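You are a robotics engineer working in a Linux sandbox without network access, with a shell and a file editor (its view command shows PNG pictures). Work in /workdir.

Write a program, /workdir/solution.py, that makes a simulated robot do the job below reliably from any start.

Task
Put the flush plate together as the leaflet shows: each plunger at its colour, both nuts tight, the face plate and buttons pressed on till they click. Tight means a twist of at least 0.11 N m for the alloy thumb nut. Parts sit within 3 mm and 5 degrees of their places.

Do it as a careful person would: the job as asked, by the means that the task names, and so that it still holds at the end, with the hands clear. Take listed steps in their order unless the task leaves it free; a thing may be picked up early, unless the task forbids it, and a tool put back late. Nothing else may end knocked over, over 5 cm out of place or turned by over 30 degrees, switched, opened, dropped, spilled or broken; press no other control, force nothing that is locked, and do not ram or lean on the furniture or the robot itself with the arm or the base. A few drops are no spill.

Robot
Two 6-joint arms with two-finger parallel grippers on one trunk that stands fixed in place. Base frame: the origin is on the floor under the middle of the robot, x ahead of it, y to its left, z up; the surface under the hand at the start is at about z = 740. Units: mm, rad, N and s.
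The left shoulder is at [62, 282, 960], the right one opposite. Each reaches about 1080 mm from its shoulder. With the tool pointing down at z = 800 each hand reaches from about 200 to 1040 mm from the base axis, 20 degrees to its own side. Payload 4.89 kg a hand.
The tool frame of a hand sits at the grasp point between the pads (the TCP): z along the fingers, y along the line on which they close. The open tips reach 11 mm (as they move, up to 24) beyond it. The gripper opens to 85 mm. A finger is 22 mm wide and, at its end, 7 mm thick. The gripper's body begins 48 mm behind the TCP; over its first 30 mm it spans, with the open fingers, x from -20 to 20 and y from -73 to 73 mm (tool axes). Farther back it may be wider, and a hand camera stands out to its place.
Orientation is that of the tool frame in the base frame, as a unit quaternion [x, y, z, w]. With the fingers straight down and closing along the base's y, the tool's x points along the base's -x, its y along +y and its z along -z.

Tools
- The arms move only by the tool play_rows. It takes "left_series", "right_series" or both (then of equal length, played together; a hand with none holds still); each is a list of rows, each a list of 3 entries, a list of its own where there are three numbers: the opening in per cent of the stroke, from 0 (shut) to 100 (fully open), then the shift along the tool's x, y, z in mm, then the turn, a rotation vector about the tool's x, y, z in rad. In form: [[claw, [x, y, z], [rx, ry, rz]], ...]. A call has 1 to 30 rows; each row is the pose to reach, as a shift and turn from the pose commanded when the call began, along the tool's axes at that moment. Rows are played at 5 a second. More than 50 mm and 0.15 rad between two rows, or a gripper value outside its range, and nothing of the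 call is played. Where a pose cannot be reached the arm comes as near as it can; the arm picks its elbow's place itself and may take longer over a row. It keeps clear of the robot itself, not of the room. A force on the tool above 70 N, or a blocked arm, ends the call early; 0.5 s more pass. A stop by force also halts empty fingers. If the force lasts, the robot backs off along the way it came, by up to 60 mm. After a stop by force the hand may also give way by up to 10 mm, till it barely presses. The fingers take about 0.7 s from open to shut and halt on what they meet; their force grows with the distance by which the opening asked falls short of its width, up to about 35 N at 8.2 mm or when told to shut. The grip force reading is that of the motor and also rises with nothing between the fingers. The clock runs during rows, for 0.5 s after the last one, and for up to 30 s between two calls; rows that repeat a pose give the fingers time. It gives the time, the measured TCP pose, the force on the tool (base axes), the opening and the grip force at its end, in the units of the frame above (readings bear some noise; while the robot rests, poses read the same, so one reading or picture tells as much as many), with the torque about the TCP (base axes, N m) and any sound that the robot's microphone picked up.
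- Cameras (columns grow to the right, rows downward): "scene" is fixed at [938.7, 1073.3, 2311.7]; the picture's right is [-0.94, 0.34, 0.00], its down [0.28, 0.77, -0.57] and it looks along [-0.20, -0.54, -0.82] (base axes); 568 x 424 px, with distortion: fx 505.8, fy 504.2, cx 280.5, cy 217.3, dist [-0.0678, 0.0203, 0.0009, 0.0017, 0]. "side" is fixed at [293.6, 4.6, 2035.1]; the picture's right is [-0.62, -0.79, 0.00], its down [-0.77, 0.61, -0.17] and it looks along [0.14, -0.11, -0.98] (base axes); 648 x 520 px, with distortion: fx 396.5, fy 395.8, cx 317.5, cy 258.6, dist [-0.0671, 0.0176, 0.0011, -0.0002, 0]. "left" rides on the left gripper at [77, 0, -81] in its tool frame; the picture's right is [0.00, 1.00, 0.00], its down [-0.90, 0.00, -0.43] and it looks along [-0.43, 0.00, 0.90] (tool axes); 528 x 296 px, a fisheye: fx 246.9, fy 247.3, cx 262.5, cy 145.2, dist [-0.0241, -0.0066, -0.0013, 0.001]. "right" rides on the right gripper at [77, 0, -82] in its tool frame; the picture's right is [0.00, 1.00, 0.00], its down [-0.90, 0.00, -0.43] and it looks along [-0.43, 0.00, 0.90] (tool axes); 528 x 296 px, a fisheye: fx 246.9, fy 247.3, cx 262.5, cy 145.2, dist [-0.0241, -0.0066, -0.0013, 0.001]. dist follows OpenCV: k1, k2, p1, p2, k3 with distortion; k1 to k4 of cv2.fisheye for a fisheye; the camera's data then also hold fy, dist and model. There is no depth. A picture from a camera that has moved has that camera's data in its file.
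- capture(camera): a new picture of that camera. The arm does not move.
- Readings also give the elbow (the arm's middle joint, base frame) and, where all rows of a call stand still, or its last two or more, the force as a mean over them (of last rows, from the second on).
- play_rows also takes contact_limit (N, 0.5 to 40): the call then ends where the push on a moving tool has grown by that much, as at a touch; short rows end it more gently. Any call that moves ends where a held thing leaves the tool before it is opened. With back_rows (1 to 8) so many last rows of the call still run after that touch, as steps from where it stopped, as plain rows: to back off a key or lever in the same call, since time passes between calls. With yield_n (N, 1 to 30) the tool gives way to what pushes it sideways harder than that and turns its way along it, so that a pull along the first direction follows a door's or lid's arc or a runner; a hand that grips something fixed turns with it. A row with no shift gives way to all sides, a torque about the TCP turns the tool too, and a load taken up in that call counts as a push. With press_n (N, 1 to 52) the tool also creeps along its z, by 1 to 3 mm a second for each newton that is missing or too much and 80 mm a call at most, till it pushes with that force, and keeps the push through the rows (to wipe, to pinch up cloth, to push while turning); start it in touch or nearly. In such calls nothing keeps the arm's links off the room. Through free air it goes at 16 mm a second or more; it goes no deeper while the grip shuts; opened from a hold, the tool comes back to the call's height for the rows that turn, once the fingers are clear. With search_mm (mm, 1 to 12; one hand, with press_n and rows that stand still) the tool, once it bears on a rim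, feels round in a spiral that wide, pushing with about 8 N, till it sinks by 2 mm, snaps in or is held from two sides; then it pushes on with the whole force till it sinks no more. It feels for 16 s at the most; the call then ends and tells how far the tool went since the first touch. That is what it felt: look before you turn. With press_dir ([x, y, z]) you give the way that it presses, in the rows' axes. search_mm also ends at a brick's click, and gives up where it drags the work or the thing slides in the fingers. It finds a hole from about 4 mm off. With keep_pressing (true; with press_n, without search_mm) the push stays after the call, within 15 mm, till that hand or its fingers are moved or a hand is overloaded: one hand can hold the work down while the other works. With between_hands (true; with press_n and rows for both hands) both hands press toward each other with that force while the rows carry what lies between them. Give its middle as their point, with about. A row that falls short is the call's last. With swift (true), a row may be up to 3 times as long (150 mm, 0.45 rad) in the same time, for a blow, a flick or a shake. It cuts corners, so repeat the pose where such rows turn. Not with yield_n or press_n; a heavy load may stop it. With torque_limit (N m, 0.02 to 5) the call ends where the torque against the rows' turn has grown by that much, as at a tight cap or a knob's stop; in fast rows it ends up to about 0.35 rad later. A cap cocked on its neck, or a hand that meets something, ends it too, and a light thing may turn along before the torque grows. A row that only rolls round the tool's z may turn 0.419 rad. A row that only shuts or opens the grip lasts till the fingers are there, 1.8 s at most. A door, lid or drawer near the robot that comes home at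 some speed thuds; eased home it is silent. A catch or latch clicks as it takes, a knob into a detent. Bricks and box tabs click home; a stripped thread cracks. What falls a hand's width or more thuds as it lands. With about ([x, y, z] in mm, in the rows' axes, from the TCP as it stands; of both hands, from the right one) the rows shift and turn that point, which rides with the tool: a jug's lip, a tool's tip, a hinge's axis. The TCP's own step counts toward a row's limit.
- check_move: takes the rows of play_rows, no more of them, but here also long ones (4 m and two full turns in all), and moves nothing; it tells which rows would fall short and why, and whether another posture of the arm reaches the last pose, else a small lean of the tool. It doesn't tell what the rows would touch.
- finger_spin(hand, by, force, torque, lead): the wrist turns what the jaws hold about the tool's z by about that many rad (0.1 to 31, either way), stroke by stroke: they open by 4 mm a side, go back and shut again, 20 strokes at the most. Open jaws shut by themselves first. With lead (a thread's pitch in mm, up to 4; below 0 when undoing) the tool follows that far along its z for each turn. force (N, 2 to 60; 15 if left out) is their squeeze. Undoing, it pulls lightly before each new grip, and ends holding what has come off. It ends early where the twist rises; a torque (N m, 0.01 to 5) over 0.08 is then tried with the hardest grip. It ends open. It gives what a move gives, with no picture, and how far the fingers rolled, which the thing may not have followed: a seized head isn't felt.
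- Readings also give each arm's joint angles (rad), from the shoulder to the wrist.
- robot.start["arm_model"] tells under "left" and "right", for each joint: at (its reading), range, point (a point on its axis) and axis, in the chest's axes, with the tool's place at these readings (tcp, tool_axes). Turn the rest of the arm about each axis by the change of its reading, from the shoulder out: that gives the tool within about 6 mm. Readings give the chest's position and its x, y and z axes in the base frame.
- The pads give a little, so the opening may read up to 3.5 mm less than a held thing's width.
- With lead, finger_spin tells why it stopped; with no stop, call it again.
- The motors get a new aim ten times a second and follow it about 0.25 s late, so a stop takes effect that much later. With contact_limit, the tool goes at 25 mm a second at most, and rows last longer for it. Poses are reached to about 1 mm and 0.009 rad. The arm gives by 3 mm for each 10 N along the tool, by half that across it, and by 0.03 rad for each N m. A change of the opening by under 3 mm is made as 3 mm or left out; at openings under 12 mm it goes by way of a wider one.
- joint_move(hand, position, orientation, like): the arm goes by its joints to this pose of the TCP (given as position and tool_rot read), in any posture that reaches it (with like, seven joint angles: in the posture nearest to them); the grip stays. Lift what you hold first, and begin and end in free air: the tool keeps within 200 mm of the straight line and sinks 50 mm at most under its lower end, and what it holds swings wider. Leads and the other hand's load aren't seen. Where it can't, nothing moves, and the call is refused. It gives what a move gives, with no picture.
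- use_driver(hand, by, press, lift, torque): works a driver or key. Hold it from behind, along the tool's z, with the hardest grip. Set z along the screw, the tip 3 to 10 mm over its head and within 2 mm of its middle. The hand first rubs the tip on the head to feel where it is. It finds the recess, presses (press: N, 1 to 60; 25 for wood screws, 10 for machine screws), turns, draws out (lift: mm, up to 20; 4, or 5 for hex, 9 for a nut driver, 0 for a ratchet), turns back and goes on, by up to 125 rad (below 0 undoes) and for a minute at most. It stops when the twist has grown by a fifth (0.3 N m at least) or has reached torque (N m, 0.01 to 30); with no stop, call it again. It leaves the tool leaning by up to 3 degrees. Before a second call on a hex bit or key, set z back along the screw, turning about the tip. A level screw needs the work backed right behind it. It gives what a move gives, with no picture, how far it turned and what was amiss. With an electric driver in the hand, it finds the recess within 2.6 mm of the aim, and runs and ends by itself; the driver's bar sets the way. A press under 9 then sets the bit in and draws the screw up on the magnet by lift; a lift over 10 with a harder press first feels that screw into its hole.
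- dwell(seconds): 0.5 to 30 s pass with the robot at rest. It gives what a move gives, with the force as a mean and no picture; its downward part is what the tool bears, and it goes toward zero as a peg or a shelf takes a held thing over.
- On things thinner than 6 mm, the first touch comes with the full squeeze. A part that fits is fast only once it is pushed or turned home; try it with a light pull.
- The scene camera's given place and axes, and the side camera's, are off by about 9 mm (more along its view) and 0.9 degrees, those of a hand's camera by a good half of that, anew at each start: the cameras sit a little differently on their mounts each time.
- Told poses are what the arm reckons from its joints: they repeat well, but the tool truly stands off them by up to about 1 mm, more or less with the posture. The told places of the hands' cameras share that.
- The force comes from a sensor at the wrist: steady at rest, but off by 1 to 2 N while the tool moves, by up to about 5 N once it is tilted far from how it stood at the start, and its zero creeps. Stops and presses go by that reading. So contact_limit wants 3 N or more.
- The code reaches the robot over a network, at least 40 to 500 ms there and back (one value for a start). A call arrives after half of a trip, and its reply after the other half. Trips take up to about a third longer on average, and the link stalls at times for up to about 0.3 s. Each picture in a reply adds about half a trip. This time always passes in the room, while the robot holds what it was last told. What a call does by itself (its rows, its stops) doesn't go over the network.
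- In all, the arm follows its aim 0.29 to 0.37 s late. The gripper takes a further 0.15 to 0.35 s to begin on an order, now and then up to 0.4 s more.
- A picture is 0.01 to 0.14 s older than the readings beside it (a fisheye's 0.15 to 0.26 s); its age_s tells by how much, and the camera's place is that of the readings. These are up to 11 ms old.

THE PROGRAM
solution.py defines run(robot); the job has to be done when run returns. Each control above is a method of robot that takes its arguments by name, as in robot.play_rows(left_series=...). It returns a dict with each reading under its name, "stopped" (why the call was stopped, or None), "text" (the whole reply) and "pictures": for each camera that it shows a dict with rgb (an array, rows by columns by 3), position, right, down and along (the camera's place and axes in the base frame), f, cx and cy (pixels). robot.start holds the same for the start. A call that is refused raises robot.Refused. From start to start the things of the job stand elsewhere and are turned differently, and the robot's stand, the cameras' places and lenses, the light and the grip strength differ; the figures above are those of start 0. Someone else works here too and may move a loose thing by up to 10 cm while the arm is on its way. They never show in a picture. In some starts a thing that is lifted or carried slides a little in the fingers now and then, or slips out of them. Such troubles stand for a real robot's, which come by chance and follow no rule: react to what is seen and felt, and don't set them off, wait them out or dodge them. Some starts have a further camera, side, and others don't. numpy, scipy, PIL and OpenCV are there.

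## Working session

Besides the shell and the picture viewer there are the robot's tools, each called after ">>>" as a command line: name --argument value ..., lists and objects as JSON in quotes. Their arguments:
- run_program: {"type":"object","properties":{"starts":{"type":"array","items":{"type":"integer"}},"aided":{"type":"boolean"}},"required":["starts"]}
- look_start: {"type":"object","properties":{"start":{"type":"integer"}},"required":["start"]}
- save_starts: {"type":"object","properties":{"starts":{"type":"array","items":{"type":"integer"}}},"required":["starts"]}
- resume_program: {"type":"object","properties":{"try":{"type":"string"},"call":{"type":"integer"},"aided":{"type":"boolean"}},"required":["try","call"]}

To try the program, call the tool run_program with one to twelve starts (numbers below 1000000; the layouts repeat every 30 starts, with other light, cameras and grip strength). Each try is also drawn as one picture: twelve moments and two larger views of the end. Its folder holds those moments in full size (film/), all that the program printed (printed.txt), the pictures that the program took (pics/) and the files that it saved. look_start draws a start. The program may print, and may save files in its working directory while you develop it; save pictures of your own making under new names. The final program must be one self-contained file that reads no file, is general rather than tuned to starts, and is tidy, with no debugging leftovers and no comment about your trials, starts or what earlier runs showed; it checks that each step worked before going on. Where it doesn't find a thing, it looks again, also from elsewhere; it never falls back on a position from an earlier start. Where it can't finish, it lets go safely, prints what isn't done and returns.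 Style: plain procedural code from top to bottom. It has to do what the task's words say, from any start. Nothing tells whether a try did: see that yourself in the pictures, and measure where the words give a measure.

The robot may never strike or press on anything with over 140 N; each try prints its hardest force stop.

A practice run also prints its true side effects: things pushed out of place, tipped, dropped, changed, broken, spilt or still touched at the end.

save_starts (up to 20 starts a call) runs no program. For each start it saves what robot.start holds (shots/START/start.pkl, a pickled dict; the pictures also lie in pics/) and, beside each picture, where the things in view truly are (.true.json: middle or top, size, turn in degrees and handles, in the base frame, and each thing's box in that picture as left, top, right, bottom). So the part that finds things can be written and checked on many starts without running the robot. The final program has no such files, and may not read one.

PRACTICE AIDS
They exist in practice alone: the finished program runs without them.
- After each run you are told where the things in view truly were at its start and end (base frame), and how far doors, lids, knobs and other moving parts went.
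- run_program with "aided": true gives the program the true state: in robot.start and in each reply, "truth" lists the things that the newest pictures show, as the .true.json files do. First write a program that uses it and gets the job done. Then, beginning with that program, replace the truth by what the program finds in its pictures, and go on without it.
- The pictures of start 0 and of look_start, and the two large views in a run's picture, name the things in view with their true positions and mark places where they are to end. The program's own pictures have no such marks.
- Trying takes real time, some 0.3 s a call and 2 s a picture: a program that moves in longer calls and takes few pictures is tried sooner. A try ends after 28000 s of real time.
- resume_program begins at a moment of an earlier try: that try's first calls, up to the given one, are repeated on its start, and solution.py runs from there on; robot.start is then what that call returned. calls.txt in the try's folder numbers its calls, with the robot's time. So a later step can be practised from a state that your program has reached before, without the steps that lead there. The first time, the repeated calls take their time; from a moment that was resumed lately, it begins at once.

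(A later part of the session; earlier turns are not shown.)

```bash
cd /workdir; wc -l src/*.py; cut -c1-235 runs/013_start2/log.txt | sed -e 's/stopped in row \([0-9]*\) ([a-z]* hand): the force on the tool changed by as much as was asked[^]]*/touch \1/'
```

```text
  245 src/a_base.py
  288 src/b_vision.py
  269 src/c_survey.py
  148 src/d_plan.py
  230 src/e_moves.py
  210 src/f_job.py
 1390 total
   47.1 c30  < calibrate right True support 0.80 [710.1  -0.6 740. ] tilt 0.0 yaw -171.5 [est-true [ 0.1 -0.6  0. ] tilt 0 yaw -172] mount [  -2.1  -31.9 -105. ] [-0.4, 0.61, -0.12] 
   76.7 c45  < calibrate left True support 0.81 [709.2  -0.4 740. ] tilt 0.0 yaw -171.4 [est-true [-0.8 -0.4  0. ] tilt 0 yaw -172] mount [  -1.7  -31.2 -107.8] [0.15, 0.2, 0.36] 
   76.7 c45       board [770.4 342.3 740. ] tilt 0.0 yaw 91.2 {} [est-true [ -0.6   0.3 -15. ] tilt 0 yaw -89]
   76.7 c45       board [ 759.7 -310.4  740. ] tilt 0.0 yaw 97.2 {} [est-true [ 0.7  0.6 -4. ] tilt 0 yaw -83]
   76.7 c45       plate [ 808.9 -304.1  754.8] tilt 0.0 yaw -82.7 {'plate': 1.0} [est-true [ 0.9 -0.1 -0.2] tilt 0 yaw -83]
   76.7 c45       bar [853.6 419.6 754.7] tilt 0.0 yaw -122.2 {'bar': 1.0} [est-true [-1.4 -0.4  1.7] tilt 0 yaw 58]
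   76.7 c45       blue plunger [717.2 426.7 772.6] tilt 0.0 yaw -0.0 {'blue plunger': 0.62} [est-true [-0.8 -0.3  0.6] tilt 0 yaw -23]
   76.7 c45       green plunger [751.8 265.7 772.3] tilt 0.0 yaw 0.0 {'green plunger': 0.61} [est-true [-0.2 -1.3  0.3] tilt 0 yaw -89]
   76.7 c45       large button [ 652.8 -268.9  758.4] tilt 0.0 yaw -0.0 {'large button': 0.77, 'small button': 0.33} [est-true [ 0.8  0.1 -0.6] tilt 0 yaw -83]
   76.7 c45       holder [749.6 415.8 759.5] tilt 0.0 yaw 0.0 {'spring': 0.56, 'nut': 0.52, 'holder': 0.75} 
   76.7 c45       nut [607.8 388.  744.8] tilt 0.0 yaw -0.0 {'spring': 0.46, 'nut': 0.72, 'holder': 0.36} [est-true [-0.2 -1.  -0.2] tilt 0 yaw -27]
   76.7 c45       nut [681.2 216.  753.6] tilt 0.0 yaw 0.0 {'spring': 0.35, 'nut': 0.72, 'holder': 0.34} [est-true [-0.8 -1.  -0.4] tilt 0 yaw 149]
   76.7 c45       small button [ 615.9 -364.4  758.6] tilt 0.0 yaw 0.0 {'large button': 0.36, 'small button': 0.71} [est-true [ 0.9 -0.4 -0.4] tilt 0 yaw 76]
   76.7 c45       spring [642.  438.5 762.1] tilt 0.0 yaw 0.0 {'spring': 0.65, 'nut': 0.56, 'holder': 0.49} [est-true [-1.  -1.5  0.1] tilt 0 yaw 162]
   76.7 c45       spring [539.8 241.1 754.3] tilt 0.0 yaw -0.0 {'spring': 0.55, 'nut': 0.57, 'holder': 0.46} [est-true [-1.2  0.1  1.3] tilt 0 yaw -63]
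   76.7 c45       spring [ 319.7 -238.5  751. ] tilt 69.2 yaw 0.2 {'spring': 0.33, 'nut': 0.32, 'holder': 0.24} [est-true [-221.3 -479.5   -2. ] tilt 0 yaw -63]
   76.7 c45       spring [ 870.1 -160.8  761.5] tilt 53.0 yaw -0.3 {'spring': 0.29, 'nut': 0.27, 'holder': 0.17} [est-true [ 329.1 -401.8    8.5] tilt 0 yaw -63]
   76.7 c45       spring [322.3 234.8 755. ] tilt 58.5 yaw -2.8 {'spring': 0.26, 'nut': 0.27, 'holder': 0.22} [est-true [-218.7   -6.2    2. ] tilt 0 yaw -63]
   76.7 c45       spring [ 887.1 -629.7  756.3] tilt 63.7 yaw -24.1 {'spring': 0.26, 'nut': 0.26, 'holder': 0.15} [est-true [ 346.1 -870.7    3.3] tilt 0 yaw -63]
   76.7 c45       spring [ 884.4 -589.8  754.4] tilt 64.8 yaw 8.4 {'spring': 0.23, 'nut': 0.27, 'holder': 0.2} [est-true [ 343.4 -830.8    1.4] tilt 0 yaw -63]
   76.7 c45  < take_stock leaflet [ 952. -136.  296.] cpu 13
   76.7 c45  > mount ('spring', array([-45.,   0.,  17.]))
   99.4 c51    < inspect spring [642.7 439.8 761.3] tilt 0.0 yaw 0.0 {'spring': 0.7, 'nut': 0.51, 'holder': 0.47} [est-true [-0.3 -0.2 -0.7] tilt 0 yaw 162] 
   99.4 c51    < straight_grasps 69 price 0.00 lean -0 rest 0 width 26.4 
   99.4 c51    > pick ('left', 'spring', 51)
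  107.7 c54      < lower gap 0.2 off [-0.04, 0.1] turn [0.23, 0.03, 0.07] F [-0.4, 0.6, 0.3] w 45.2 
  111.4 c56    < pick True w 26.8 support 0.64 shift [0.0, 0.28, -0.02] turn [-0.0, -0.0, -0.0] 
  111.4 c56    > insert 
  115.3 c58      < sits_well True support 0.65 shift [0.58, 0.03, 0.1] turn [-0.0, -1.84, -0.0] [est-true [-0.5 -0.  -1.1] tilt 0 yaw 155] v0058_insert.pkl 
  115.3 c58      < fix_frame True support 0.77 shift [-0.15, 0.41, 0.0] turn [0.0, 0.0, -0.03] [709.4  -0.8 740. ] tilt 0.0 yaw -171.4 [est-true [-0.6 -0.8  0. ] tilt 0 yaw -172] 
  115.3 c59      ~ play_rows ['touch 17] {'contact_limit': 4.0}
  120.1 c59      < lower gap -0.8 off [0.22, 0.17] turn [0.1, 0.21, -0.02] F [0.1, 0.8, 1.5] w 26.8 
  120.1 c59    < insert True 
  123.2 c61  < mount True 
  123.2 c61  > mount ('spring', array([45.,  0., 17.]))
  132.0 c67    < inspect spring [540.2 241.3 752.1] tilt 0.0 yaw 0.0 {'spring': 0.58, 'nut': 0.51, 'holder': 0.41} [est-true [-0.8  0.3 -0.9] tilt 0 yaw -63] 
  132.0 c67    < straight_grasps 66 price 0.03 lean 0 rest 0 width 26.4 
  132.0 c67    > pick ('left', 'spring', 67)
  140.2 c70      < lower gap -0.1 off [-0.49, 0.22] turn [0.0, 0.23, -0.11] F [-0.2, 0.9, 1.3] w 45.2 
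  144.1 c72    < pick True w 26.8 support 0.50 shift [0.13, -0.02, -0.03] turn [-0.0, -0.0, -0.0] 
  144.1 c72    > insert 
  147.2 c74      < sits_well True support 0.66 shift [0.51, 0.01, -0.25] turn [-0.0, -1.56, -0.0] [est-true [-0.5  0.4 -0.8] tilt 0 yaw -55] v0074_insert.pkl 
  147.2 c74      < fix_frame True support 0.72 shift [0.22, -0.78, 0.0] turn [0.0, 0.0, 0.19] [709.1  -0.  740. ] tilt 0.0 yaw -171.2 [est-true [-0.9 -0.   0. ] tilt 0 yaw -172] 
  147.2 c75      ~ play_rows ['touch 18] {'contact_limit': 4.0}
  152.1 c75      < lower gap -0.6 off [0.19, 0.49] turn [-0.03, 0.11, -0.17] F [0.3, 1.0, 1.4] w 26.8 
  152.1 c75    < insert True 
  155.1 c77  < mount True 
  155.1 c77  > mount ('blue plunger', array([-45.,   0.,  33.]))
  164.5 c83    < inspect blue plunger [717.8 426.6 770.8] tilt 0.0 yaw 0.0 {'blue plunger': 0.6} [est-true [-0.2 -0.4 -1.2] tilt 0 yaw -23] 
  164.5 c83    < straight_grasps 66 price 0.01 lean -0 rest 0 width 14.0 
  164.5 c83    > pick ('left', 'blue plunger', 83)
  173.4 c86      < lower gap -0.3 off [-0.03, 0.22] turn [-0.11, -0.01, 0.3] F [-0.1, 0.9, 0.5] w 40.0 
  176.8 c88    < pick True w 14.0 support 0.62 shift [0.33, 0.02, 0.04] turn [0.0, -0.0, -0.0] 
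  176.8 c88    > insert 
  180.3 c90      < sits_well True support 0.55 shift [0.67, 0.03, 0.14] turn [0.0, -1.3, -0.0] [est-true [-0.5 -0.  -0.9] tilt 0 yaw -29] v0090_insert.pkl 
  180.3 c90      < fix_frame True support 0.79 shift [-0.0, 1.05, 0.0] turn [0.0, 0.0, -0.23] [709.2  -1.1 740. ] tilt 0.0 yaw -171.4 [est-true [-0.8 -1.1  0. ] tilt 0 yaw -172] 
  180.3 c91      ~ play_rows ['touch 12] {'contact_limit': 4.0}
  183.9 c91      < lower gap 8.4 off [0.55, -0.01] turn [0.12, -0.09, -0.28] F [-1.0, 0.9, 0.5] w 14.0 
  185.5 c93      < sits_well True support 0.54 shift [0.74, 0.01, 0.06] turn [-0.0, -1.26, -0.0] [est-true [-0.2  0.2 -0.8] tilt 0 yaw -29] v0093_insert.pkl 
  185.5 c93      < fix_frame True support 0.79 shift [-0.29, -0.12, 0.0] turn [0.0, 0.0, 0.06] [709.5  -0.9 740. ] tilt 0.0 yaw -171.4 [est-true [-0.5 -0.9  0. ] tilt 0 yaw -172] 
  185.5 c94      ~ play_rows ['touch 15] {'contact_limit': 4.0}
  189.8 c94      < lower gap -1.5 off [-0.41, 0.38] turn [-0.25, 0.34, 0.24] F [-0.5, 0.3, 1.4] w 14.0 
  189.8 c94    < insert True 
  192.8 c96  < mount True 
  192.8 c96  > mount ('green plunger', array([45.,  0., 33.]))
  201.6 c102   < inspect green plunger [751.7 266.5 771.1] tilt 0.0 yaw -0.0 {'green plunger': 0.64} [est-true [-0.3 -0.5 -0.9] tilt 0 yaw -89] 
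  201.6 c102   < straight_grasps 66 price 0.01 lean 0 rest 0 width 14.0 
  201.6 c102   > pick ('left', 'green plunger', 102)
  210.7 c105     < lower gap -0.6 off [-0.03, 0.36] turn [0.46, -0.0, -0.23] F [-0.2, 0.3, 0.5] w 40.4 
  213.8 c107   < pick True w 14.0 support 0.56 shift [0.38, -0.4, 0.06] turn [0.0, 0.0, 0.0] 
  213.8 c107   > insert 
  216.7 c109     < sits_well True support 0.51 shift [0.52, -0.03, 0.15] turn [-0.0, -1.09, 0.0] [est-true [-0.2 -0.3 -1.3] tilt 1 yaw -81] v0109_insert.pkl 
  216.7 c109     < fix_frame True support 0.75 shift [0.23, -0.59, 0.0] turn [0.0, 0.0, 0.12] [709.2  -0.4 740. ] tilt 0.0 yaw -171.3 [est-true [-0.8 -0.4  0. ] tilt 0 yaw -172] 
  216.7 c110     ~ play_rows ['touch 14] {'contact_limit': 4.0}
  220.9 c110     < lower gap -1.7 off [-0.08, 0.41] turn [0.14, -0.33, -0.22] F [-0.5, 0.7, 1.3] w 14.0 
  220.9 c110   < insert True 
  223.9 c112 < mount True 
  223.9 c112 > mount ('bar', array([ 0.,  0., 39.]))
  232.5 c118   < inspect bar [855.  419.5 752.7] tilt 0.0 yaw -122.0 {'bar': 0.66} [est-true [ 0.  -0.5 -0.3] tilt 0 yaw 58] 
  232.5 c118   < straight_grasps 60 price 0.25 lean 0 rest 0 width 32.0 
  232.5 c118   > pick ('left', 'bar', 118)
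  238.6 c121     < lower gap 0.2 off [-0.22, 0.15] turn [-0.06, 0.1, 0.08] F [-0.1, 1.0, 0.9] w 50.0 
  242.3 c123   < pick True w 32.0 support 0.89 shift [-0.22, -0.07, -0.05] turn [0.0, 0.0, -0.02] 
  242.3 c123   > insert 
  246.6 c125     < sits_well True support 0.86 shift [-0.04, -0.01, -0.08] turn [-0.06, -0.36, 0.07] [est-true [-1.   0.5  0.4] tilt 0 yaw 9] v0125_insert.pkl 
  246.6 c125     < fix_frame True support 0.77 shift [-0.29, -0.02, 0.0] turn [0.0, 0.0, -0.13] [709.5  -0.3 740. ] tilt 0.0 yaw -171.4 [est-true [-0.5 -0.3  0. ] tilt 0 yaw -172] 
  246.6 c126     ~ play_rows ['touch 17] {'contact_limit': 4.0}
  251.4 c126     < lower gap -0.5 off [0.89, 0.13] turn [-0.04, 0.03, -0.19] F [0.0, 0.9, 1.0] w 32.0 
  251.4 c126   < insert True 
  254.3 c128 < mount True 
  254.3 c128 > mount ('nut', array([-92. ,   0. ,  48.5]))
  263.5 c134   < inspect nut [607.6 388.3 745. ] tilt 0.0 yaw -0.0 {'spring': 0.24, 'nut': 0.76, 'holder': 0.24} [est-true [-0.4 -0.7 -0. ] tilt 0 yaw -27] 
  263.5 c134   < straight_grasps 0  
  263.5 c134   < leaning_grasps 2 price 1.55 lean 0 rest 0 width 19.6 
  263.5 c134   > pick ('left', 'nut', 134)
  271.5 c137     < lower gap 0.1 off [-0.28, -0.16] turn [0.23, -0.11, -0.11] F [0.1, 0.3, 1.0] w 34.8 
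  274.8 c139   < pick True w 19.6 support 0.68 shift [-0.25, 0.31, 0.03] turn [-0.0, 0.0, -0.0] 
  274.8 c139   > set_down None
  277.5 c141     ~ play_rows ['touch 12] {'contact_limit': 3.0}
  280.6 c141     < lower gap -0.5 off [0.28, 0.12] turn [0.03, 0.27, -0.33] F [-0.2, 0.7, 1.0] w 19.6 
  283.7 c143   < set_down  
  291.4 c149   < inspect nut [579.3 391.2 744.9] tilt 0.0 yaw 0.0 {'spring': 0.18, 'nut': 0.76, 'holder': 0.18} [est-true [-0.7 -0.8 -0.1] tilt 0 yaw 40] 
  291.4 c149   < straight_grasps 66 price 0.02 lean -0 rest 0 width 19.6 
  291.4 c149   > pick ('left', 'nut', 149)
  300.5 c152     < lower gap 0.4 off [0.68, -0.1] turn [-0.11, -0.01, 0.1] F [-0.5, 0.7, 0.7] w 35.2 
  303.7 c154   < pick True w 19.6 support 0.63 shift [-0.19, 0.28, 0.03] turn [0.0, -0.0, -0.0] 
  303.7 c154   > insert 
  307.4 c156     < sits_well True support 0.63 shift [0.13, 0.03, 0.06] turn [-0.0, -0.6, 0.0] [est-true [-0.3 -0.6 -0.7] tilt 0 yaw 34] v0156_insert.pkl 
  307.4 c156     < fix_frame True support 0.72 shift [0.31, 0.75, 0.0] turn [0.0, 0.0, 0.0] [709.3  -1.1 740. ] tilt 0.0 yaw -171.4 [est-true [-0.7 -1.1  0. ] tilt 0 yaw -172] 
  307.4 c157     ~ play_rows ['touch 9] {'contact_limit': 4.0}
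  310.9 c157     < lower gap -0.9 off [0.23, 0.85] turn [-0.11, -0.11, -0.34] F [-0.1, 0.1, 1.3] w 19.6 
  310.9 c157   < insert True 
  310.9 c157   > tighten 
  310.9 c158     ~ finger_spin ['fingers rolled: 18.85', 'strokes: 7'] {'hand': 'left', 'by': 31, 'force': 20, 'torque': 0.16, 'lead': 0.8}
  377.0 c160     ~ finger_spin ['fingers rolled: 15.708', 'strokes: 6'] {'hand': 'left', 'by': 31, 'force': 20, 'torque': 0.16, 'lead': 0.8}
  440.8 c162     ~ finger_spin ['fingers rolled: 3.491', 'strokes: 4', 'stopped: the twist at the wrist rose to the torque asked for'] {'hand': 'left', 'by': 31, 'force': 20, 'torque': 0.16, 'lead': 0.8}
  479.4 c166     ~ play_rows ['touch 13] {'contact_limit': 4}
  482.8 c166     < lower gap -0.9 off [-0.34, -0.55] turn [-0.11, 0.01, -0.0] F [-0.2, 1.0, 2.1] w 0.0 
  484.1 c167   < tighten True 
  484.1 c167 < mount True cpu 6
  484.1 c167 > mount ('nut', array([92. ,  0. , 48.5]))
  492.7 c173   < inspect nut [681.3 216.6 754.3] tilt 0.0 yaw -0.0 {'spring': 0.2, 'nut': 0.76, 'holder': 0.23} [est-true [-0.7 -0.4  0.3] tilt 0 yaw 149] 
  492.7 c173   < straight_grasps 66 price 0.03 lean 0 rest 0 width 19.6 
  492.7 c173   > pick ('left', 'nut', 173)
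  501.2 c176     < lower gap 0.1 off [0.26, 0.03] turn [0.11, -0.11, 0.1] F [-0.1, 0.0, 0.9] w 35.2 
  504.4 c178   < pick True w 19.2 support 0.68 shift [-0.42, -0.15, -0.03] turn [0.0, -0.0, -0.0] 
  504.4 c178   > insert 
  507.1 c180     < sits_well True support 0.67 shift [0.34, 0.02, 0.01] turn [-0.0, -0.03, 0.0] [est-true [-0.6 -0.5 -0.7] tilt 0 yaw 157] v0180_insert.pkl 
  507.1 c180     < fix_frame True support 0.68 shift [-0.07, -1.46, 0.0] turn [0.0, 0.0, 0.15] [709.1   0.3 740. ] tilt 0.0 yaw -171.2 [est-true [-0.9  0.3  0. ] tilt 0 yaw -172] 
  507.1 c181     ~ play_rows ['touch 9] {'contact_limit': 4.0}
  510.3 c181     < lower gap -0.8 off [0.05, 0.52] turn [0.02, -0.11, -0.31] F [0.1, 0.1, 1.6] w 19.2 
  510.3 c181   < insert True 
  510.3 c181   > tighten 
  510.3 c182     ~ finger_spin ['fingers rolled: 19.024', 'strokes: 7'] {'hand': 'left', 'by': 31, 'force': 20, 'torque': 0.16, 'lead': 0.8}
  576.3 c184     ~ finger_spin ['fingers rolled: 15.708', 'strokes: 6'] {'hand': 'left', 'by': 31, 'force': 20, 'torque': 0.16, 'lead': 0.8}
  641.3 c186     ~ finger_spin ['fingers rolled: 2.217', 'strokes: 3', 'stopped: the twist at the wrist rose to the torque asked for'] {'hand': 'left', 'by': 31, 'force': 20, 'torque': 0.16, 'lead': 0.8}
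  670.7 c190     ~ play_rows ['touch 13] {'contact_limit': 4}
  674.1 c190     < lower gap -0.6 off [0.21, 0.06] turn [0.09, 0.31, -0.0] F [0.3, 0.9, 2.2] w 0.0 
  675.5 c191   < tighten True 
  675.5 c191 < mount True 
  675.5 c191 > mount ('plate', array([ 0.,  0., 53.]))
  688.4 c197   < fix_frame True support 0.79 shift [-0.64, 0.96, 0.0] turn [0.0, 0.0, -0.67] [709.9  -0.5 740. ] tilt 0.0 yaw -171.9 [est-true [-0.1 -0.5  0. ] tilt 0 yaw -172] 
  696.4 c203   < inspect plate [ 808.2 -304.6  755. ] tilt 0.0 yaw -82.5 {'plate': 0.76} [est-true [ 0.2 -0.6 -0. ] tilt 0 yaw -83] 
  696.4 c203   < straight_grasps 9 price 0.20 lean -0 rest 0 width 37.6 
  696.4 c203   > pick ('right', 'plate', 203)
  702.2 c206     < lower gap 0.5 off [-0.12, 0.58] turn [-0.0, 0.0, 0.03] F [0.5, 1.4, -0.1] w 60.4 
  705.9 c208   < pick True w 37.6 support 0.79 shift [0.14, -0.03, 0.11] turn [-0.0, 0.0, 0.03] 
  705.9 c208   > insert 
  710.4 c210     < sits_well True support 0.80 shift [0.35, 0.19, 0.1] turn [-0.0, 0.29, 0.12] [est-true [-0.5 -0.1  0.3] tilt 0 yaw -172] v0210_insert.pkl 
  710.4 c211     ~ play_rows ['touch 9] {'contact_limit': 4.0}
  713.4 c211     < lower gap 3.0 off [0.55, 0.26] turn [-0.28, -0.16, 0.1] F [-0.8, 1.2, -1.6] w 37.6 
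  714.9 c213     < sits_well True support 0.80 shift [-0.01, 0.02, 0.04] turn [0.11, 0.03, 0.09] [est-true [ 0.1 -0.1  0.3] tilt 1 yaw -172] v0213_insert.pkl 
  714.9 c214     ~ play_rows ['touch 10] {'contact_limit': 4.0}
  718.1 c214     < lower gap 2.5 off [0.25, 0.07] turn [-0.09, -0.01, 0.01] F [-1.2, 0.1, -2.2] w 37.6 
  718.1 c214   < insert True 
  721.1 c216   > press_home 
  724.0 c219     ~ play_rows ['heard: snap', 'touch 19] {'contact_limit': 30}
  728.6 c219     < lower gap 0.1 off [-0.2, 0.11] turn [0.01, -0.16, 0.0] F [-1.1, 1.2, 3.0] w 0.0 
  729.9 c220   < press_home True 
  729.9 c220 < mount True 
  729.9 c220 > mount ('large button', array([-45.,   0.,  58.]))
  737.9 c226   < inspect large button [ 652.4 -268.9  758.4] tilt 0.0 yaw -0.0 {'large button': 0.59, 'small button': 0.26} [est-true [ 0.4  0.1 -0.6] tilt 0 yaw -83] 
  737.9 c226   < straight_grasps 66 price 0.01 lean -0 rest 0 width 58.0 
  737.9 c226   > pick ('right', 'large button', 226)
  744.5 c229     < lower gap 0.1 off [0.59, 0.42] turn [0.34, 0.0, 0.34] F [-0.1, 0.6, -0.1] w 74.4 
  748.4 c231   < pick True w 57.6 support 0.65 shift [0.06, -0.09, 0.16] turn [0.0, 0.0, 0.0] 
  748.4 c231   > insert 
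  751.5 c233     < sits_well True support 0.77 shift [-0.28, -0.05, 0.25] turn [-0.0, -0.08, 0.0] [est-true [-0.3  0.4 -0.4] tilt 1 yaw -74] v0233_insert.pkl 
  751.5 c233     < fix_frame True support 0.77 shift [-0.46, -0.1, 0.0] turn [0.0, 0.0, -0.02] [710.3  -0.3 740. ] tilt 0.0 yaw -171.9 [est-true [ 0.3 -0.3  0. ] tilt 0 yaw -172] 
  751.5 c234     ~ play_rows ['touch 12] {'contact_limit': 4.0}
  755.5 c234     < lower gap -0.2 off [0.32, -0.35] turn [0.1, 0.24, -0.07] F [0.0, 0.8, 0.7] w 57.6 
  755.5 c234   < insert True 
  758.7 c236   > press_home 
  762.0 c239     ~ play_rows ['heard: snap', 'touch 17] {'contact_limit': 18}
  766.2 c239     < lower gap -0.1 off [0.3, 0.43] turn [0.03, -0.46, -0.01] F [-0.4, 0.8, 1.3] w 0.0 
  767.6 c240   < press_home True 
  767.6 c240 < mount True 
  767.6 c240 > mount ('small button', array([45.,  0., 58.]))
  776.8 c246   < inspect small button [ 615.2 -364.4  758.3] tilt 0.0 yaw -0.1 {'large button': 0.19, 'small button': 0.61} [est-true [ 0.2 -0.4 -0.7] tilt 0 yaw 76] 
  776.8 c246   < straight_grasps 66 price 0.04 lean -0 rest 0 width 41.6 
  776.8 c246   > pick ('right', 'small button', 246)
  783.6 c249     < lower gap -0.0 off [-0.16, -0.0] turn [0.08, -0.24, -0.18] F [-0.1, 0.7, 0.4] w 58.4 
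  787.4 c251   < pick True w 42.0 support 0.61 shift [0.36, 0.02, 0.15] turn [0.0, -0.0, 0.0] 
  787.4 c251   > insert 
  790.7 c253     < sits_well True support 0.78 shift [-0.25, -0.0, 0.59] turn [0.0, 0.05, -0.0] [est-true [-0.1 -0.1 -1.1] tilt 0 yaw 99] v0253_insert.pkl 
  790.7 c253     < fix_frame True support 0.77 shift [0.47, -0.36, 0.0] turn [0.0, 0.0, -0.05] [709.8  -0.1 740. ] tilt 0.0 yaw -172.0 [est-true [-0.2 -0.1  0. ] tilt 0 yaw -172] 
  790.7 c254     ~ play_rows ['touch 11] {'contact_limit': 4.0}
  794.3 c254     < lower gap -0.5 off [0.68, -0.84] turn [0.13, 0.02, -0.0] F [0.2, 0.9, 0.7] w 42.0 
  794.3 c254   < insert True 
  797.4 c256   > press_home 
  800.4 c259     ~ play_rows ['heard: snap', 'touch 17] {'contact_limit': 18}
  804.6 c259     < lower gap -0.1 off [0.13, 1.24] turn [-0.24, 0.21, 0.0] F [0.0, 0.6, 2.1] w 0.0 
  805.9 c260   < press_home True 
  805.9 c260 < mount True 
```

```bash
cd /workdir; ls; ls runs; wc -l src/*.py; cat src/a_base.py
```

```text
build.py
collect.py
devhooks.py
devlib.py
dv.py
explore1.py
explore2.py
explore3.py
explore4.py
explore5.py
explore6.py
explore7.py
explore8.py
geo.py
pics
runs
shots
solution.py
src
start0
t1.py
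t10.py
t11.py
t12.py
t13.py
t14.py
t15.py
t2.py
t3.py
t4.py
t5.py
t6.py
t7.py
t8.py
t9.py
truth.py
v
vw.py
003_start0
004_start28
005_start28
006_start28
007_start28
008_start28
009_start61
009_start63
009_start69
009_start76
010_start28
011_start28
012_start28
013_start2
013_start28
013_start6
013_start9
  245 src/a_base.py
  288 src/b_vision.py
  269 src/c_survey.py
  148 src/d_plan.py
  230 src/e_moves.py
  210 src/f_job.py
 1390 total
from itertools import product

import cv2
import numpy as np
from scipy import ndimage
from scipy.spatial.transform import Rotation

UP = np.array([0.0, 0.0, 1.0])
DOWN = np.diag([-1.0, 1.0, -1.0])
SIDE = {"left": 1, "right": -1}
STROKE = 85.0
CARRY = 125.0
state = {}


# ---------------------------------------------------------------- geometry

def turn(vector):
    return Rotation.from_rotvec(vector).as_matrix()


def turn_vector(matrix):
    return Rotation.from_matrix(matrix).as_rotvec()


def yawed(angle):
    return turn([0, 0, angle])


def length(vector):
    return float(np.linalg.norm(vector))


def unit(vector):
    return np.asarray(vector, float) / (length(vector) + 1e-12)


def wrapped(angle):
    return (angle + np.pi) % (2 * np.pi) - np.pi


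def angle_between(a, b):
    return float(np.arctan2(length(np.cross(a, b)), np.dot(a, b)))


def swing(a, b):
    """The least turn that brings direction a to direction b."""
    axis = np.cross(a, b)
    return turn(unit(axis if length(axis) > 1e-9 else [1, 0, 0]) * angle_between(a, b))


def compose(a, b):
    """A pose is a pair: position and rotation matrix."""
    return a[0] + a[1] @ b[0], a[1] @ b[1]


def inverse(a):
    return -a[1].T @ a[0], a[1].T


def placed(pose, points):
    return np.asarray(points, float) @ pose[1].T + pose[0]


def raised(pose, height):
    return pose[0] + height * UP, pose[1]


def at_height(pose, z):
    return raised(pose, z - pose[0][2])


# ---------------------------------------------------------------- arms

def note(reply):
    state["reading"] = reply
    state["clicked"] |= any(line.startswith("heard") and ("snap" in line or "click" in line)
                            for line in reply["text"].splitlines())
    return reply


def measured(hand):
    reading = state["reading"]
    return (np.array(reading[hand + "_position"], float),
            Rotation.from_quat(reading[hand + "_tool_rot"]).as_matrix())


def width(hand):
    return state["reading"][hand + "_width"]


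def tip_depth(opening):
    """How far the finger tips reach beyond the TCP at this opening."""
    return float(np.interp(opening, [0, 17, 34, 46, 59, 72, 85], [23.8, 24.2, 23.0, 21.3, 18.9, 15.4, 10.7]))


def posture(hand, pose):
    """The arm's bearing, its stretch, the roll of its last joint and its wrist centres."""
    position, rotation = pose
    shoulder = state["shoulder"][hand]
    wrist = position - 242 * rotation[:, 2]
    out = wrist - shoulder
    bearing = np.arctan2(out[1], out[0]) + SIDE[hand] * np.arcsin(133.3 / max(134.0, length(out[:2])))
    across = np.array([-np.sin(bearing), np.cos(bearing), 0])
    link = unit(np.cross(rotation[:, 2], across))
    middle = wrist - 100 * link
    inner = middle + SIDE[hand] * 133.3 * across
    roll = np.arctan2(np.cross(link, rotation[:, 0]) @ rotation[:, 2], -link @ rotation[:, 0])
    return {"bearing": bearing, "stretch": length(inner - shoulder), "roll": roll,
            "wrists": np.array([wrist, middle, inner]), "sideways": abs(rotation[:, 2] @ across)}


def reachable(hand, pose, spare=6.0):
    arm = posture(hand, pose)
    return 190 < arm["stretch"] < 816 - spare and abs(arm["roll"]) < 2.9 and arm["sideways"] < 0.9


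def upright_tool(hand, position, roll=0.0):
    """The fingers straight down, rolled by so much from the middle of the last joint's range."""
    position = np.array(position, float)
    return position, yawed(posture(hand, (position, DOWN))["bearing"] + roll) @ DOWN


def lean_and_yaw(hand, pose):
    """A tool's lean and its yaw, the latter counted the way that the last joint can turn."""
    lean = swing(-UP, pose[1][:, 2])
    level = lean.T @ pose[1] @ DOWN
    arm = posture(hand, pose)
    near = arm["bearing"] + arm["roll"]
    return turn_vector(lean), near + wrapped(np.arctan2(level[1, 0], level[0, 0]) - near)


def poses_between(hand, a, b, step):
    lean_a, yaw_a = lean_and_yaw(hand, a)
    lean_b, yaw_b = lean_and_yaw(hand, b)
    shift, lean, yaw = length(b[0] - a[0]), length(lean_b - lean_a), abs(yaw_b - yaw_a)
    only_roll = shift < 1e-6 and lean < 1e-6
    count = max(1, int(np.ceil(yaw / 0.41 if only_roll else max(shift / step, (lean + yaw) / 0.145))))
    return [(a[0] + s * (b[0] - a[0]),
             turn(lean_a + s * (lean_b - lean_a)) @ yawed(yaw_a + s * (yaw_b - yaw_a)) @ DOWN)
            for s in np.arange(1, count + 1) / count]


def play(hand, poses, **options):
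    """Plays poses as rows, in as many calls as they need."""
    while True:
        rows = []
        for pose in poses[:30]:
            shift, rotation = compose(inverse(measured(hand)), pose)
            if rows and length(turn_vector(rotation)) > 2.7:
                break
            rows.append([100 * state["opening"][hand] / STROKE, shift.tolist(), turn_vector(rotation).tolist()])
        reply = note(state["robot"].play_rows(**{hand + "_series": rows}, **options))
        if reply["stopped"] or len(rows) == len(poses) or not is_at(hand, poses[len(rows) - 1], 3.0):
            return reply
        poses = poses[len(rows):]
        poses = poses_between(hand, measured(hand), poses[0], 48.0) + poses[1:]


def is_at(hand, pose, leeway=1.0):
    shift, rotation = compose(inverse(measured(hand)), pose)
    return length(shift) < 5 * leeway and length(turn_vector(rotation)) < 0.04 * leeway


def move(hand, *goals, step=48.0, rest=0, **options):
    poses, last = [], measured(hand)
    for goal in goals:
        poses += poses_between(hand, last, goal, step)
        last = goal
    return play(hand, poses + [last] * rest, **options)


def grip(hand, opening):
    opening = float(np.clip(opening, 0, STROKE))
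    if opening != state["opening"][hand]:
        state["opening"][hand] = opening
        play(hand, [measured(hand)])


def within_reach(hand, pose):
    """The pose, drawn toward the shoulder as far as needed."""
    toward = unit((state["shoulder"][hand] - pose[0]) * [1, 1, 0])
    for shift in range(0, 400, 2):
        if posture(hand, (pose[0] + shift * toward, pose[1]))["stretch"] < 810:
            break
    return pose[0] + shift * toward, pose[1]


def travel(hand, goal, height=CARRY, by_way_of=None):
    """Goes up to a height above the table, across and down to the goal, and tells whether it got there."""
    here = measured(hand)
    top, over = (within_reach(hand, at_height(pose, max(pose[0][2], state["table"] + height)))
                 for pose in (here, goal))
    goals = [top] if top[0][2] > here[0][2] + 2 else []
    if by_way_of is not None:
        goals.append((np.array([*by_way_of, top[0][2]]), top[1]))
    last = goals[-1] if goals else here
    lean, yaw = lean_and_yaw(hand, last)
    missing = lean_and_yaw(hand, over)[1] - yaw
    extra = np.sign(missing) * max(0.0, abs(missing) - 0.145 * length(over[0] - last[0]) / 48)
    if abs(extra) > 0.3 and by_way_of is None:
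        goals.append((last[0], turn(lean) @ yawed(yaw + extra) @ DOWN))
    if over[0][2] > goal[0][2] + 2:
        goals.append(over)
    return not move(hand, *goals, goal, rest=1)["stopped"] and is_at(hand, goal, 2.0)


def park(hand):
    goal = upright_tool(hand, state["shoulder"][hand] + [400, SIDE[hand] * 90, 30])
    if not is_at(hand, goal, 4.0):
        travel(hand, goal, 150)


def begin(robot):
    start = robot.start
    state.clear()
    state.update(robot=robot, reading=start, table=740.0, opening={}, shoulder={}, mount={}, held=None,
                 things=[], mounted=[], frame=None, leaflet=None, surveys=0, stale=False, clicked=False)
    for hand in SIDE:
        base = np.array(start["arm_model"][hand]["point"][0])
        state["shoulder"][hand] = np.array(start["chest position"]) + base @ np.array(start["chest axes"])
        state["opening"][hand] = STROKE
        picture = start["pictures"][hand]
        state["mount"][hand] = (camera_axes(picture).T @ (picture["position"] - measured(hand)[0]), np.eye(3))


# ---------------------------------------------------------------- cameras

def camera_axes(picture):
    return turn(turn_vector(np.array([picture["right"], picture["down"], picture["along"]]).T))


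def look(hand):
    picture = state["robot"].capture(camera=hand)["pictures"][hand]
    return prepared({"hand": hand, "image": picture["rgb"].astype(np.float32), "told": camera_axes(picture),
                     "tool": measured(hand), "opening": width(hand), "dist": np.array(picture["dist"]),
                     "focal": np.array([picture["f"], picture["fy"]]),
                     "middle": np.array([picture["cx"], picture["cy"]])})


def aiming(hand, target, distance, roll=0.0, lean=0.0):
    """A tool pose with the target in the middle of the picture; a lean over 0 looks more from the side."""
    rotation = upright_tool(hand, target, roll)[1] @ turn([0, -lean, 0])
    eye = np.array(target, float) - distance * rotation @ [-0.43, 0, 0.90]
    return within_reach(hand, (eye - rotation @ [77, 0, -81], rotation))
```

```bash
cd /workdir; cat src/e_moves.py
```

```text
# ---------------------------------------------------------------- looking about

def take_over(hand):
    """Gets the other hand out of the way."""
    for other in SIDE:
        if other != hand:
            park(other)


def views_from_above(hand):
    """Four pictures of the hand's half of the table, from other places at each survey."""
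    take_over(hand)
    state["opening"][hand] = STROKE
    rotation = DOWN @ turn([0, 0.26, 0])
    shift = [(0, 0, 0), (-40, 30, -30), (30, -30, -20)][state["surveys"] % 3]
    views = []
    for x, y in ((480, 460), (750, 460), (750, 170), (480, 170)):
        camera = np.array([x, SIDE[hand] * y, state["table"] + 390]) + shift
        travel(hand, within_reach(hand, (camera - rotation @ [77, 0, -81], rotation)), 260)
        views.append(past_fingers(look(hand)))
    return views


def calibrate(hand):
    """Finds how the hand's camera truly sits, from pictures of the frame taken all round it."""
    take_over(hand)
    views = []
    for distance, roll, lean in ((190, -1.9, 0), (260, -1, -0.3), (190, 0, 0.35), (170, 0, -0.3), (190, 1, 0.35),
                                 (190, 1.9, 0)):
        travel(hand, aiming(hand, state["frame"][0] + 10 * UP, distance, roll, lean), 100)
        views.append(look(hand))
    views = [views[k] for k in (2, 3, 1, 4, 0, 5)]
    told, chance, found = state["mount"][hand], np.random.default_rng(0), []
    while len(found) < 10 and all(entry[0] < 0.64 for entry in found):
        stray = chance.normal(0, 4, (2, 3)) * bool(found)
        state["mount"][hand], pose = (told[0] + stray[0], told[1]), (state["frame"][0] + stray[1], state["frame"][1])
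        for count, reaches in ((2, (16, 12, 9, 6)), (4, (12, 9, 6, 4)), (6, (9, 6, 4, 3)), (6, (2, 1.5, 1.5))):
            used = [past_fingers(view, int(reaches[0] / 2 + 1)) for view in views[:count]]
            pose = fit(used, SHAPES["frame"], at_height(pose, state["table"]), [8, 8, 0.3, 0, 0, 0.04], reaches, True)
        found.append((support(used, SHAPES["frame"], pose), at_height(pose, state["table"]), state["mount"][hand]))
    sure, pose, mount = max(found, key=lambda entry: entry[0])
    if sure > 0.5:
        state["frame"] = pose
    state["mount"][hand] = mount if sure > 0.5 else told
    return sure > 0.5


def past_mounted(view):
    """The view without the fingers, the held part and the mounted parts that hide the frame or the plate."""
    things = [thing for thing in mounted() if thing["kind"] in BUTTONS or not is_mounted("plate")]
    hidden = [cloud for thing in things for cloud in clouds(thing["kind"], thing["pose"])]
    if state["held"]:
        hidden += clouds(state["held"]["kind"], compose(view["tool"], state["held"]["pose"]))
    return without(past_fingers(view), hidden)


def fix_frame(views, reaches=(4, 3, 2, 1.5, 1.5)):
    """Corrects where the frame stands, by its own edges or by the plate on it; False if it isn't there."""
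    kind, seat = ("plate", SEATS["plate"][0]) if is_mounted("plate") else ("frame", (np.zeros(3), np.eye(3)))
    views = [past_mounted(view) for view in views]
    pose = fit(views, SHAPES[kind], compose(state["frame"], seat), [3, 3, 0, 0, 0, 0.03], reaches)
    seen = support(views, SHAPES[kind], pose) > 0.45
    if seen:
        state["frame"] = compose(pose, inverse(seat))
    return seen


def find_frame(views):
    """Finds the frame anew, or the plate on it, if the views don't show it where it was."""
    if state["frame"] is None or not fix_frame(views):
        kind, z = ("plate", SEATS["plate"][0][0][2]) if is_mounted("plate") else ("frame", 0)
        pose = find_rectangle(views, kind, z)
        state["frame"] = pose and at_height(pose, state["table"]) or state["frame"]
    return state["frame"] is not None


def survey():
    state["surveys"] += 1
    views = [view for hand in SIDE for view in views_from_above(hand)]
    find_frame(views)
    take_stock(views)


def close_views(hand, middle, height, rolls):
    """Pictures of a place with the hand right over it, rolled in turn, so that the camera goes round it."""
    take_over(hand)
    state["opening"][hand] = STROKE
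    others = heights(all_but())
    for radius, above in ((75, 25), (110, -55)):
        around = middle + block((-radius, radius), (-radius, radius), (0, 0), 5)
        height = max(height, height_at(others, around).max() - state["table"] + above)
    views = []
    for roll in rolls[::1 if posture(hand, measured(hand))["roll"] < 0 else -1]:
        pose = within_reach(hand, upright_tool(hand, [*middle[:2], state["table"] + height], roll))
        travel(hand, pose, height if views else 100)
        views.append(look(hand))
    return views


def hand_at(thing):
    """The hand that usually takes this kind of part, or the other one if only that gets there."""
    usual = state["hand for"].get(thing["kind"])
    near = hands_for(thing["pose"][0])
    return usual if usual in near or not near else near[0]


def inspect(thing, wanted):
    """Looks at a thing from near by, and corrects what it is and how it lies."""
    hand, middle = hand_at({**thing, "kind": wanted}), thing["pose"][0]
    if wanted in ROUND:
        views = [blanked(past_fingers(view)) for view in close_views(hand, middle, 82, [-1.9, 0, 1.9])]
        views = [with_edges(view, 2.0 if wanted in BUTTONS else 1.2) for view in views]
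        for board in state["things"]:
            if board["kind"] == "board":
                board["pose"] = fit(views, SHAPES["board"], board["pose"], [1, 1, 0, 0, 0, 0.005])
        kinds = next((group for group in (SMALL, BUTTONS) if wanted in group), [wanted])
        thing.update(classified(views, ground(), middle[:2], kinds, True))
    else:
        views = [past_fingers(view) for view in close_views(hand, middle, 130, [-1.5, 0, 1.5])]
        poses = [fit(views, SHAPES[wanted], raised(thing["pose"], lift), [4, 4, 4, 0.05, 0.05, 0.03],
                     (8, 5, 3, 2, 1.5, 1.5)) for lift in (-3, 0, 3)]
        sure, pose = max(((support(views, SHAPES[wanted], pose), pose) for pose in poses), key=lambda entry: entry[0])
        thing.update(pose=levelled(pose) if tilt(pose) < 0.02 else pose, likeness={wanted: sure - 0.15})


def locate(kind):
    """A loose part of this kind, seen from near by; the table is surveyed anew as long as there is none."""
    def promise(thing):
        return 3 * thing["likeness"][kind] - 2 * max(thing["likeness"].values())

    for misses in range(1, 5):
        for thing in sorted((thing for thing in state["things"] if kind in thing["likeness"]), key=promise)[::-1][:6]:
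            inspect(thing, kind)
            if max(thing["likeness"].values()) < 0.35:
                state["things"] = [other for other in state["things"] if other is not thing]
                misses -= 1
            elif thing["kind"] == kind:
                return thing
            if not misses:
                break
        survey()
    return None


# ---------------------------------------------------------------- picking up and setting down

def lower(hand, goal, beyond, limit=4.0, step=2.0):
    """Goes straight down to a little beyond the goal, or till it touches; tells how far above the goal it ended."""
    start = at_height(goal, measured(hand)[0][2] - step)
    play(hand, [start] + poses_between(hand, start, raised(goal, -beyond), step), contact_limit=limit)
    return measured(hand)[0][2] - goal[0][2]


def rise(hand, height, step=12.0):
    move(hand, within_reach(hand, raised(measured(hand), height)), step=step)


def holding(hand):
    """Whether the part is still between the fingers."""
    if state["held"] and abs(width(hand) - state["held"]["grasp"]["width"]) > 4:
        state["held"] = None
        state["stale"] = True
    return bool(state["held"])


def pick(hand, thing, plan):
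    """Takes a part as planned, after a last look that it is still there."""
    kind, tool, grasp = thing["kind"], plan["tool"], plan["grasp"]
    top = np.concatenate(clouds(kind, thing["pose"]))[:, 2].max()
    state["opening"][hand] = grasp["take"]
    above = max(top + 10 - placed(tool, hand_points(grasp))[:, 2].min(), 10)
    if not travel(hand, within_reach(hand, raised(tool, above)), 100):
        return False
    view = past_fingers(look(hand))
    seen = fit([view], SHAPES[kind], thing["pose"], [0.7, 0.7, 0.3, 0, 0, 0.005])
    if support([view], SHAPES[kind], seen) < 0.28 or length(seen[0] - thing["pose"][0]) > 2.5:
        return False
    if lower(hand, tool, 0, step=3.0) < 3:
        held = compose(inverse(measured(hand)), thing["pose"])
        grip(hand, 0)
        if abs(width(hand) - grasp["width"]) < 2.5:
            state["held"] = {"kind": kind, "grasp": grasp, "pose": squared(kind, held), "taken at": measured(hand)}
            thing.update(kind="holder", pose=levelled(thing["pose"]), likeness={})
            if grasp is not STEM:
                state["things"] = [other for other in state["things"] if other is not thing]
            rise(hand, 30)
            return holding(hand)
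        grip(hand, grasp["take"])
    rise(hand, above)
    return False


def squared(kind, held):
    """A part's pose in the tool frame once the pads have centred and aligned it; a round one's y is the tool's."""
    position, rotation = held
    if kind in ROUND and abs(rotation[1, 2]) < 0.5:
        axis = unit(rotation[:, 2] * [1, 0, 1])
        rotation = np.c_[np.cross([0, 1, 0], axis), [0, 1, 0], axis]
    across = rotation[:, np.abs(rotation[1]).argmax()]
    rotation = swing(across, [0, np.sign(across[1]), 0]) @ rotation
    return position * [1, 0, 1] - 3.9 * (kind == "plate") * rotation[:, 0], rotation


def let_go(hand, opening):
    grip(hand, opening)
    state["held"] = None
    rise(hand, 35)


def carry(hand, goal):
    """Carries the held part to a pose; a long one is first drawn back, clear of the leaflet, and then turned."""
    here = measured(hand)[0]
    long = state["held"]["kind"] not in ROUND and here[0] > goal[0][0] + 20
    arrived = travel(hand, goal, CARRY, [goal[0][0], here[1]] if long else None)
    return holding(hand) and arrived


def set_down(hand, attitude=None):
    """Sets the held part down on a free spot: in the given attitude, or as it hangs."""
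    held = state["held"]
    attitude = measured(hand)[1] @ held["pose"][1] if attitude is None else attitude
    tool = free_place(hand, attitude)
    carry(hand, within_reach(hand, raised(tool, 18)))
    if holding(hand):
        lower(hand, tool, 6, limit=3.0)
        pose = compose(measured(hand), held["pose"])
        state["things"].append({"kind": held["kind"], "pose": pose, "likeness": {held["kind"]: 1.0}})
        let_go(hand, held["grasp"]["take"])
```

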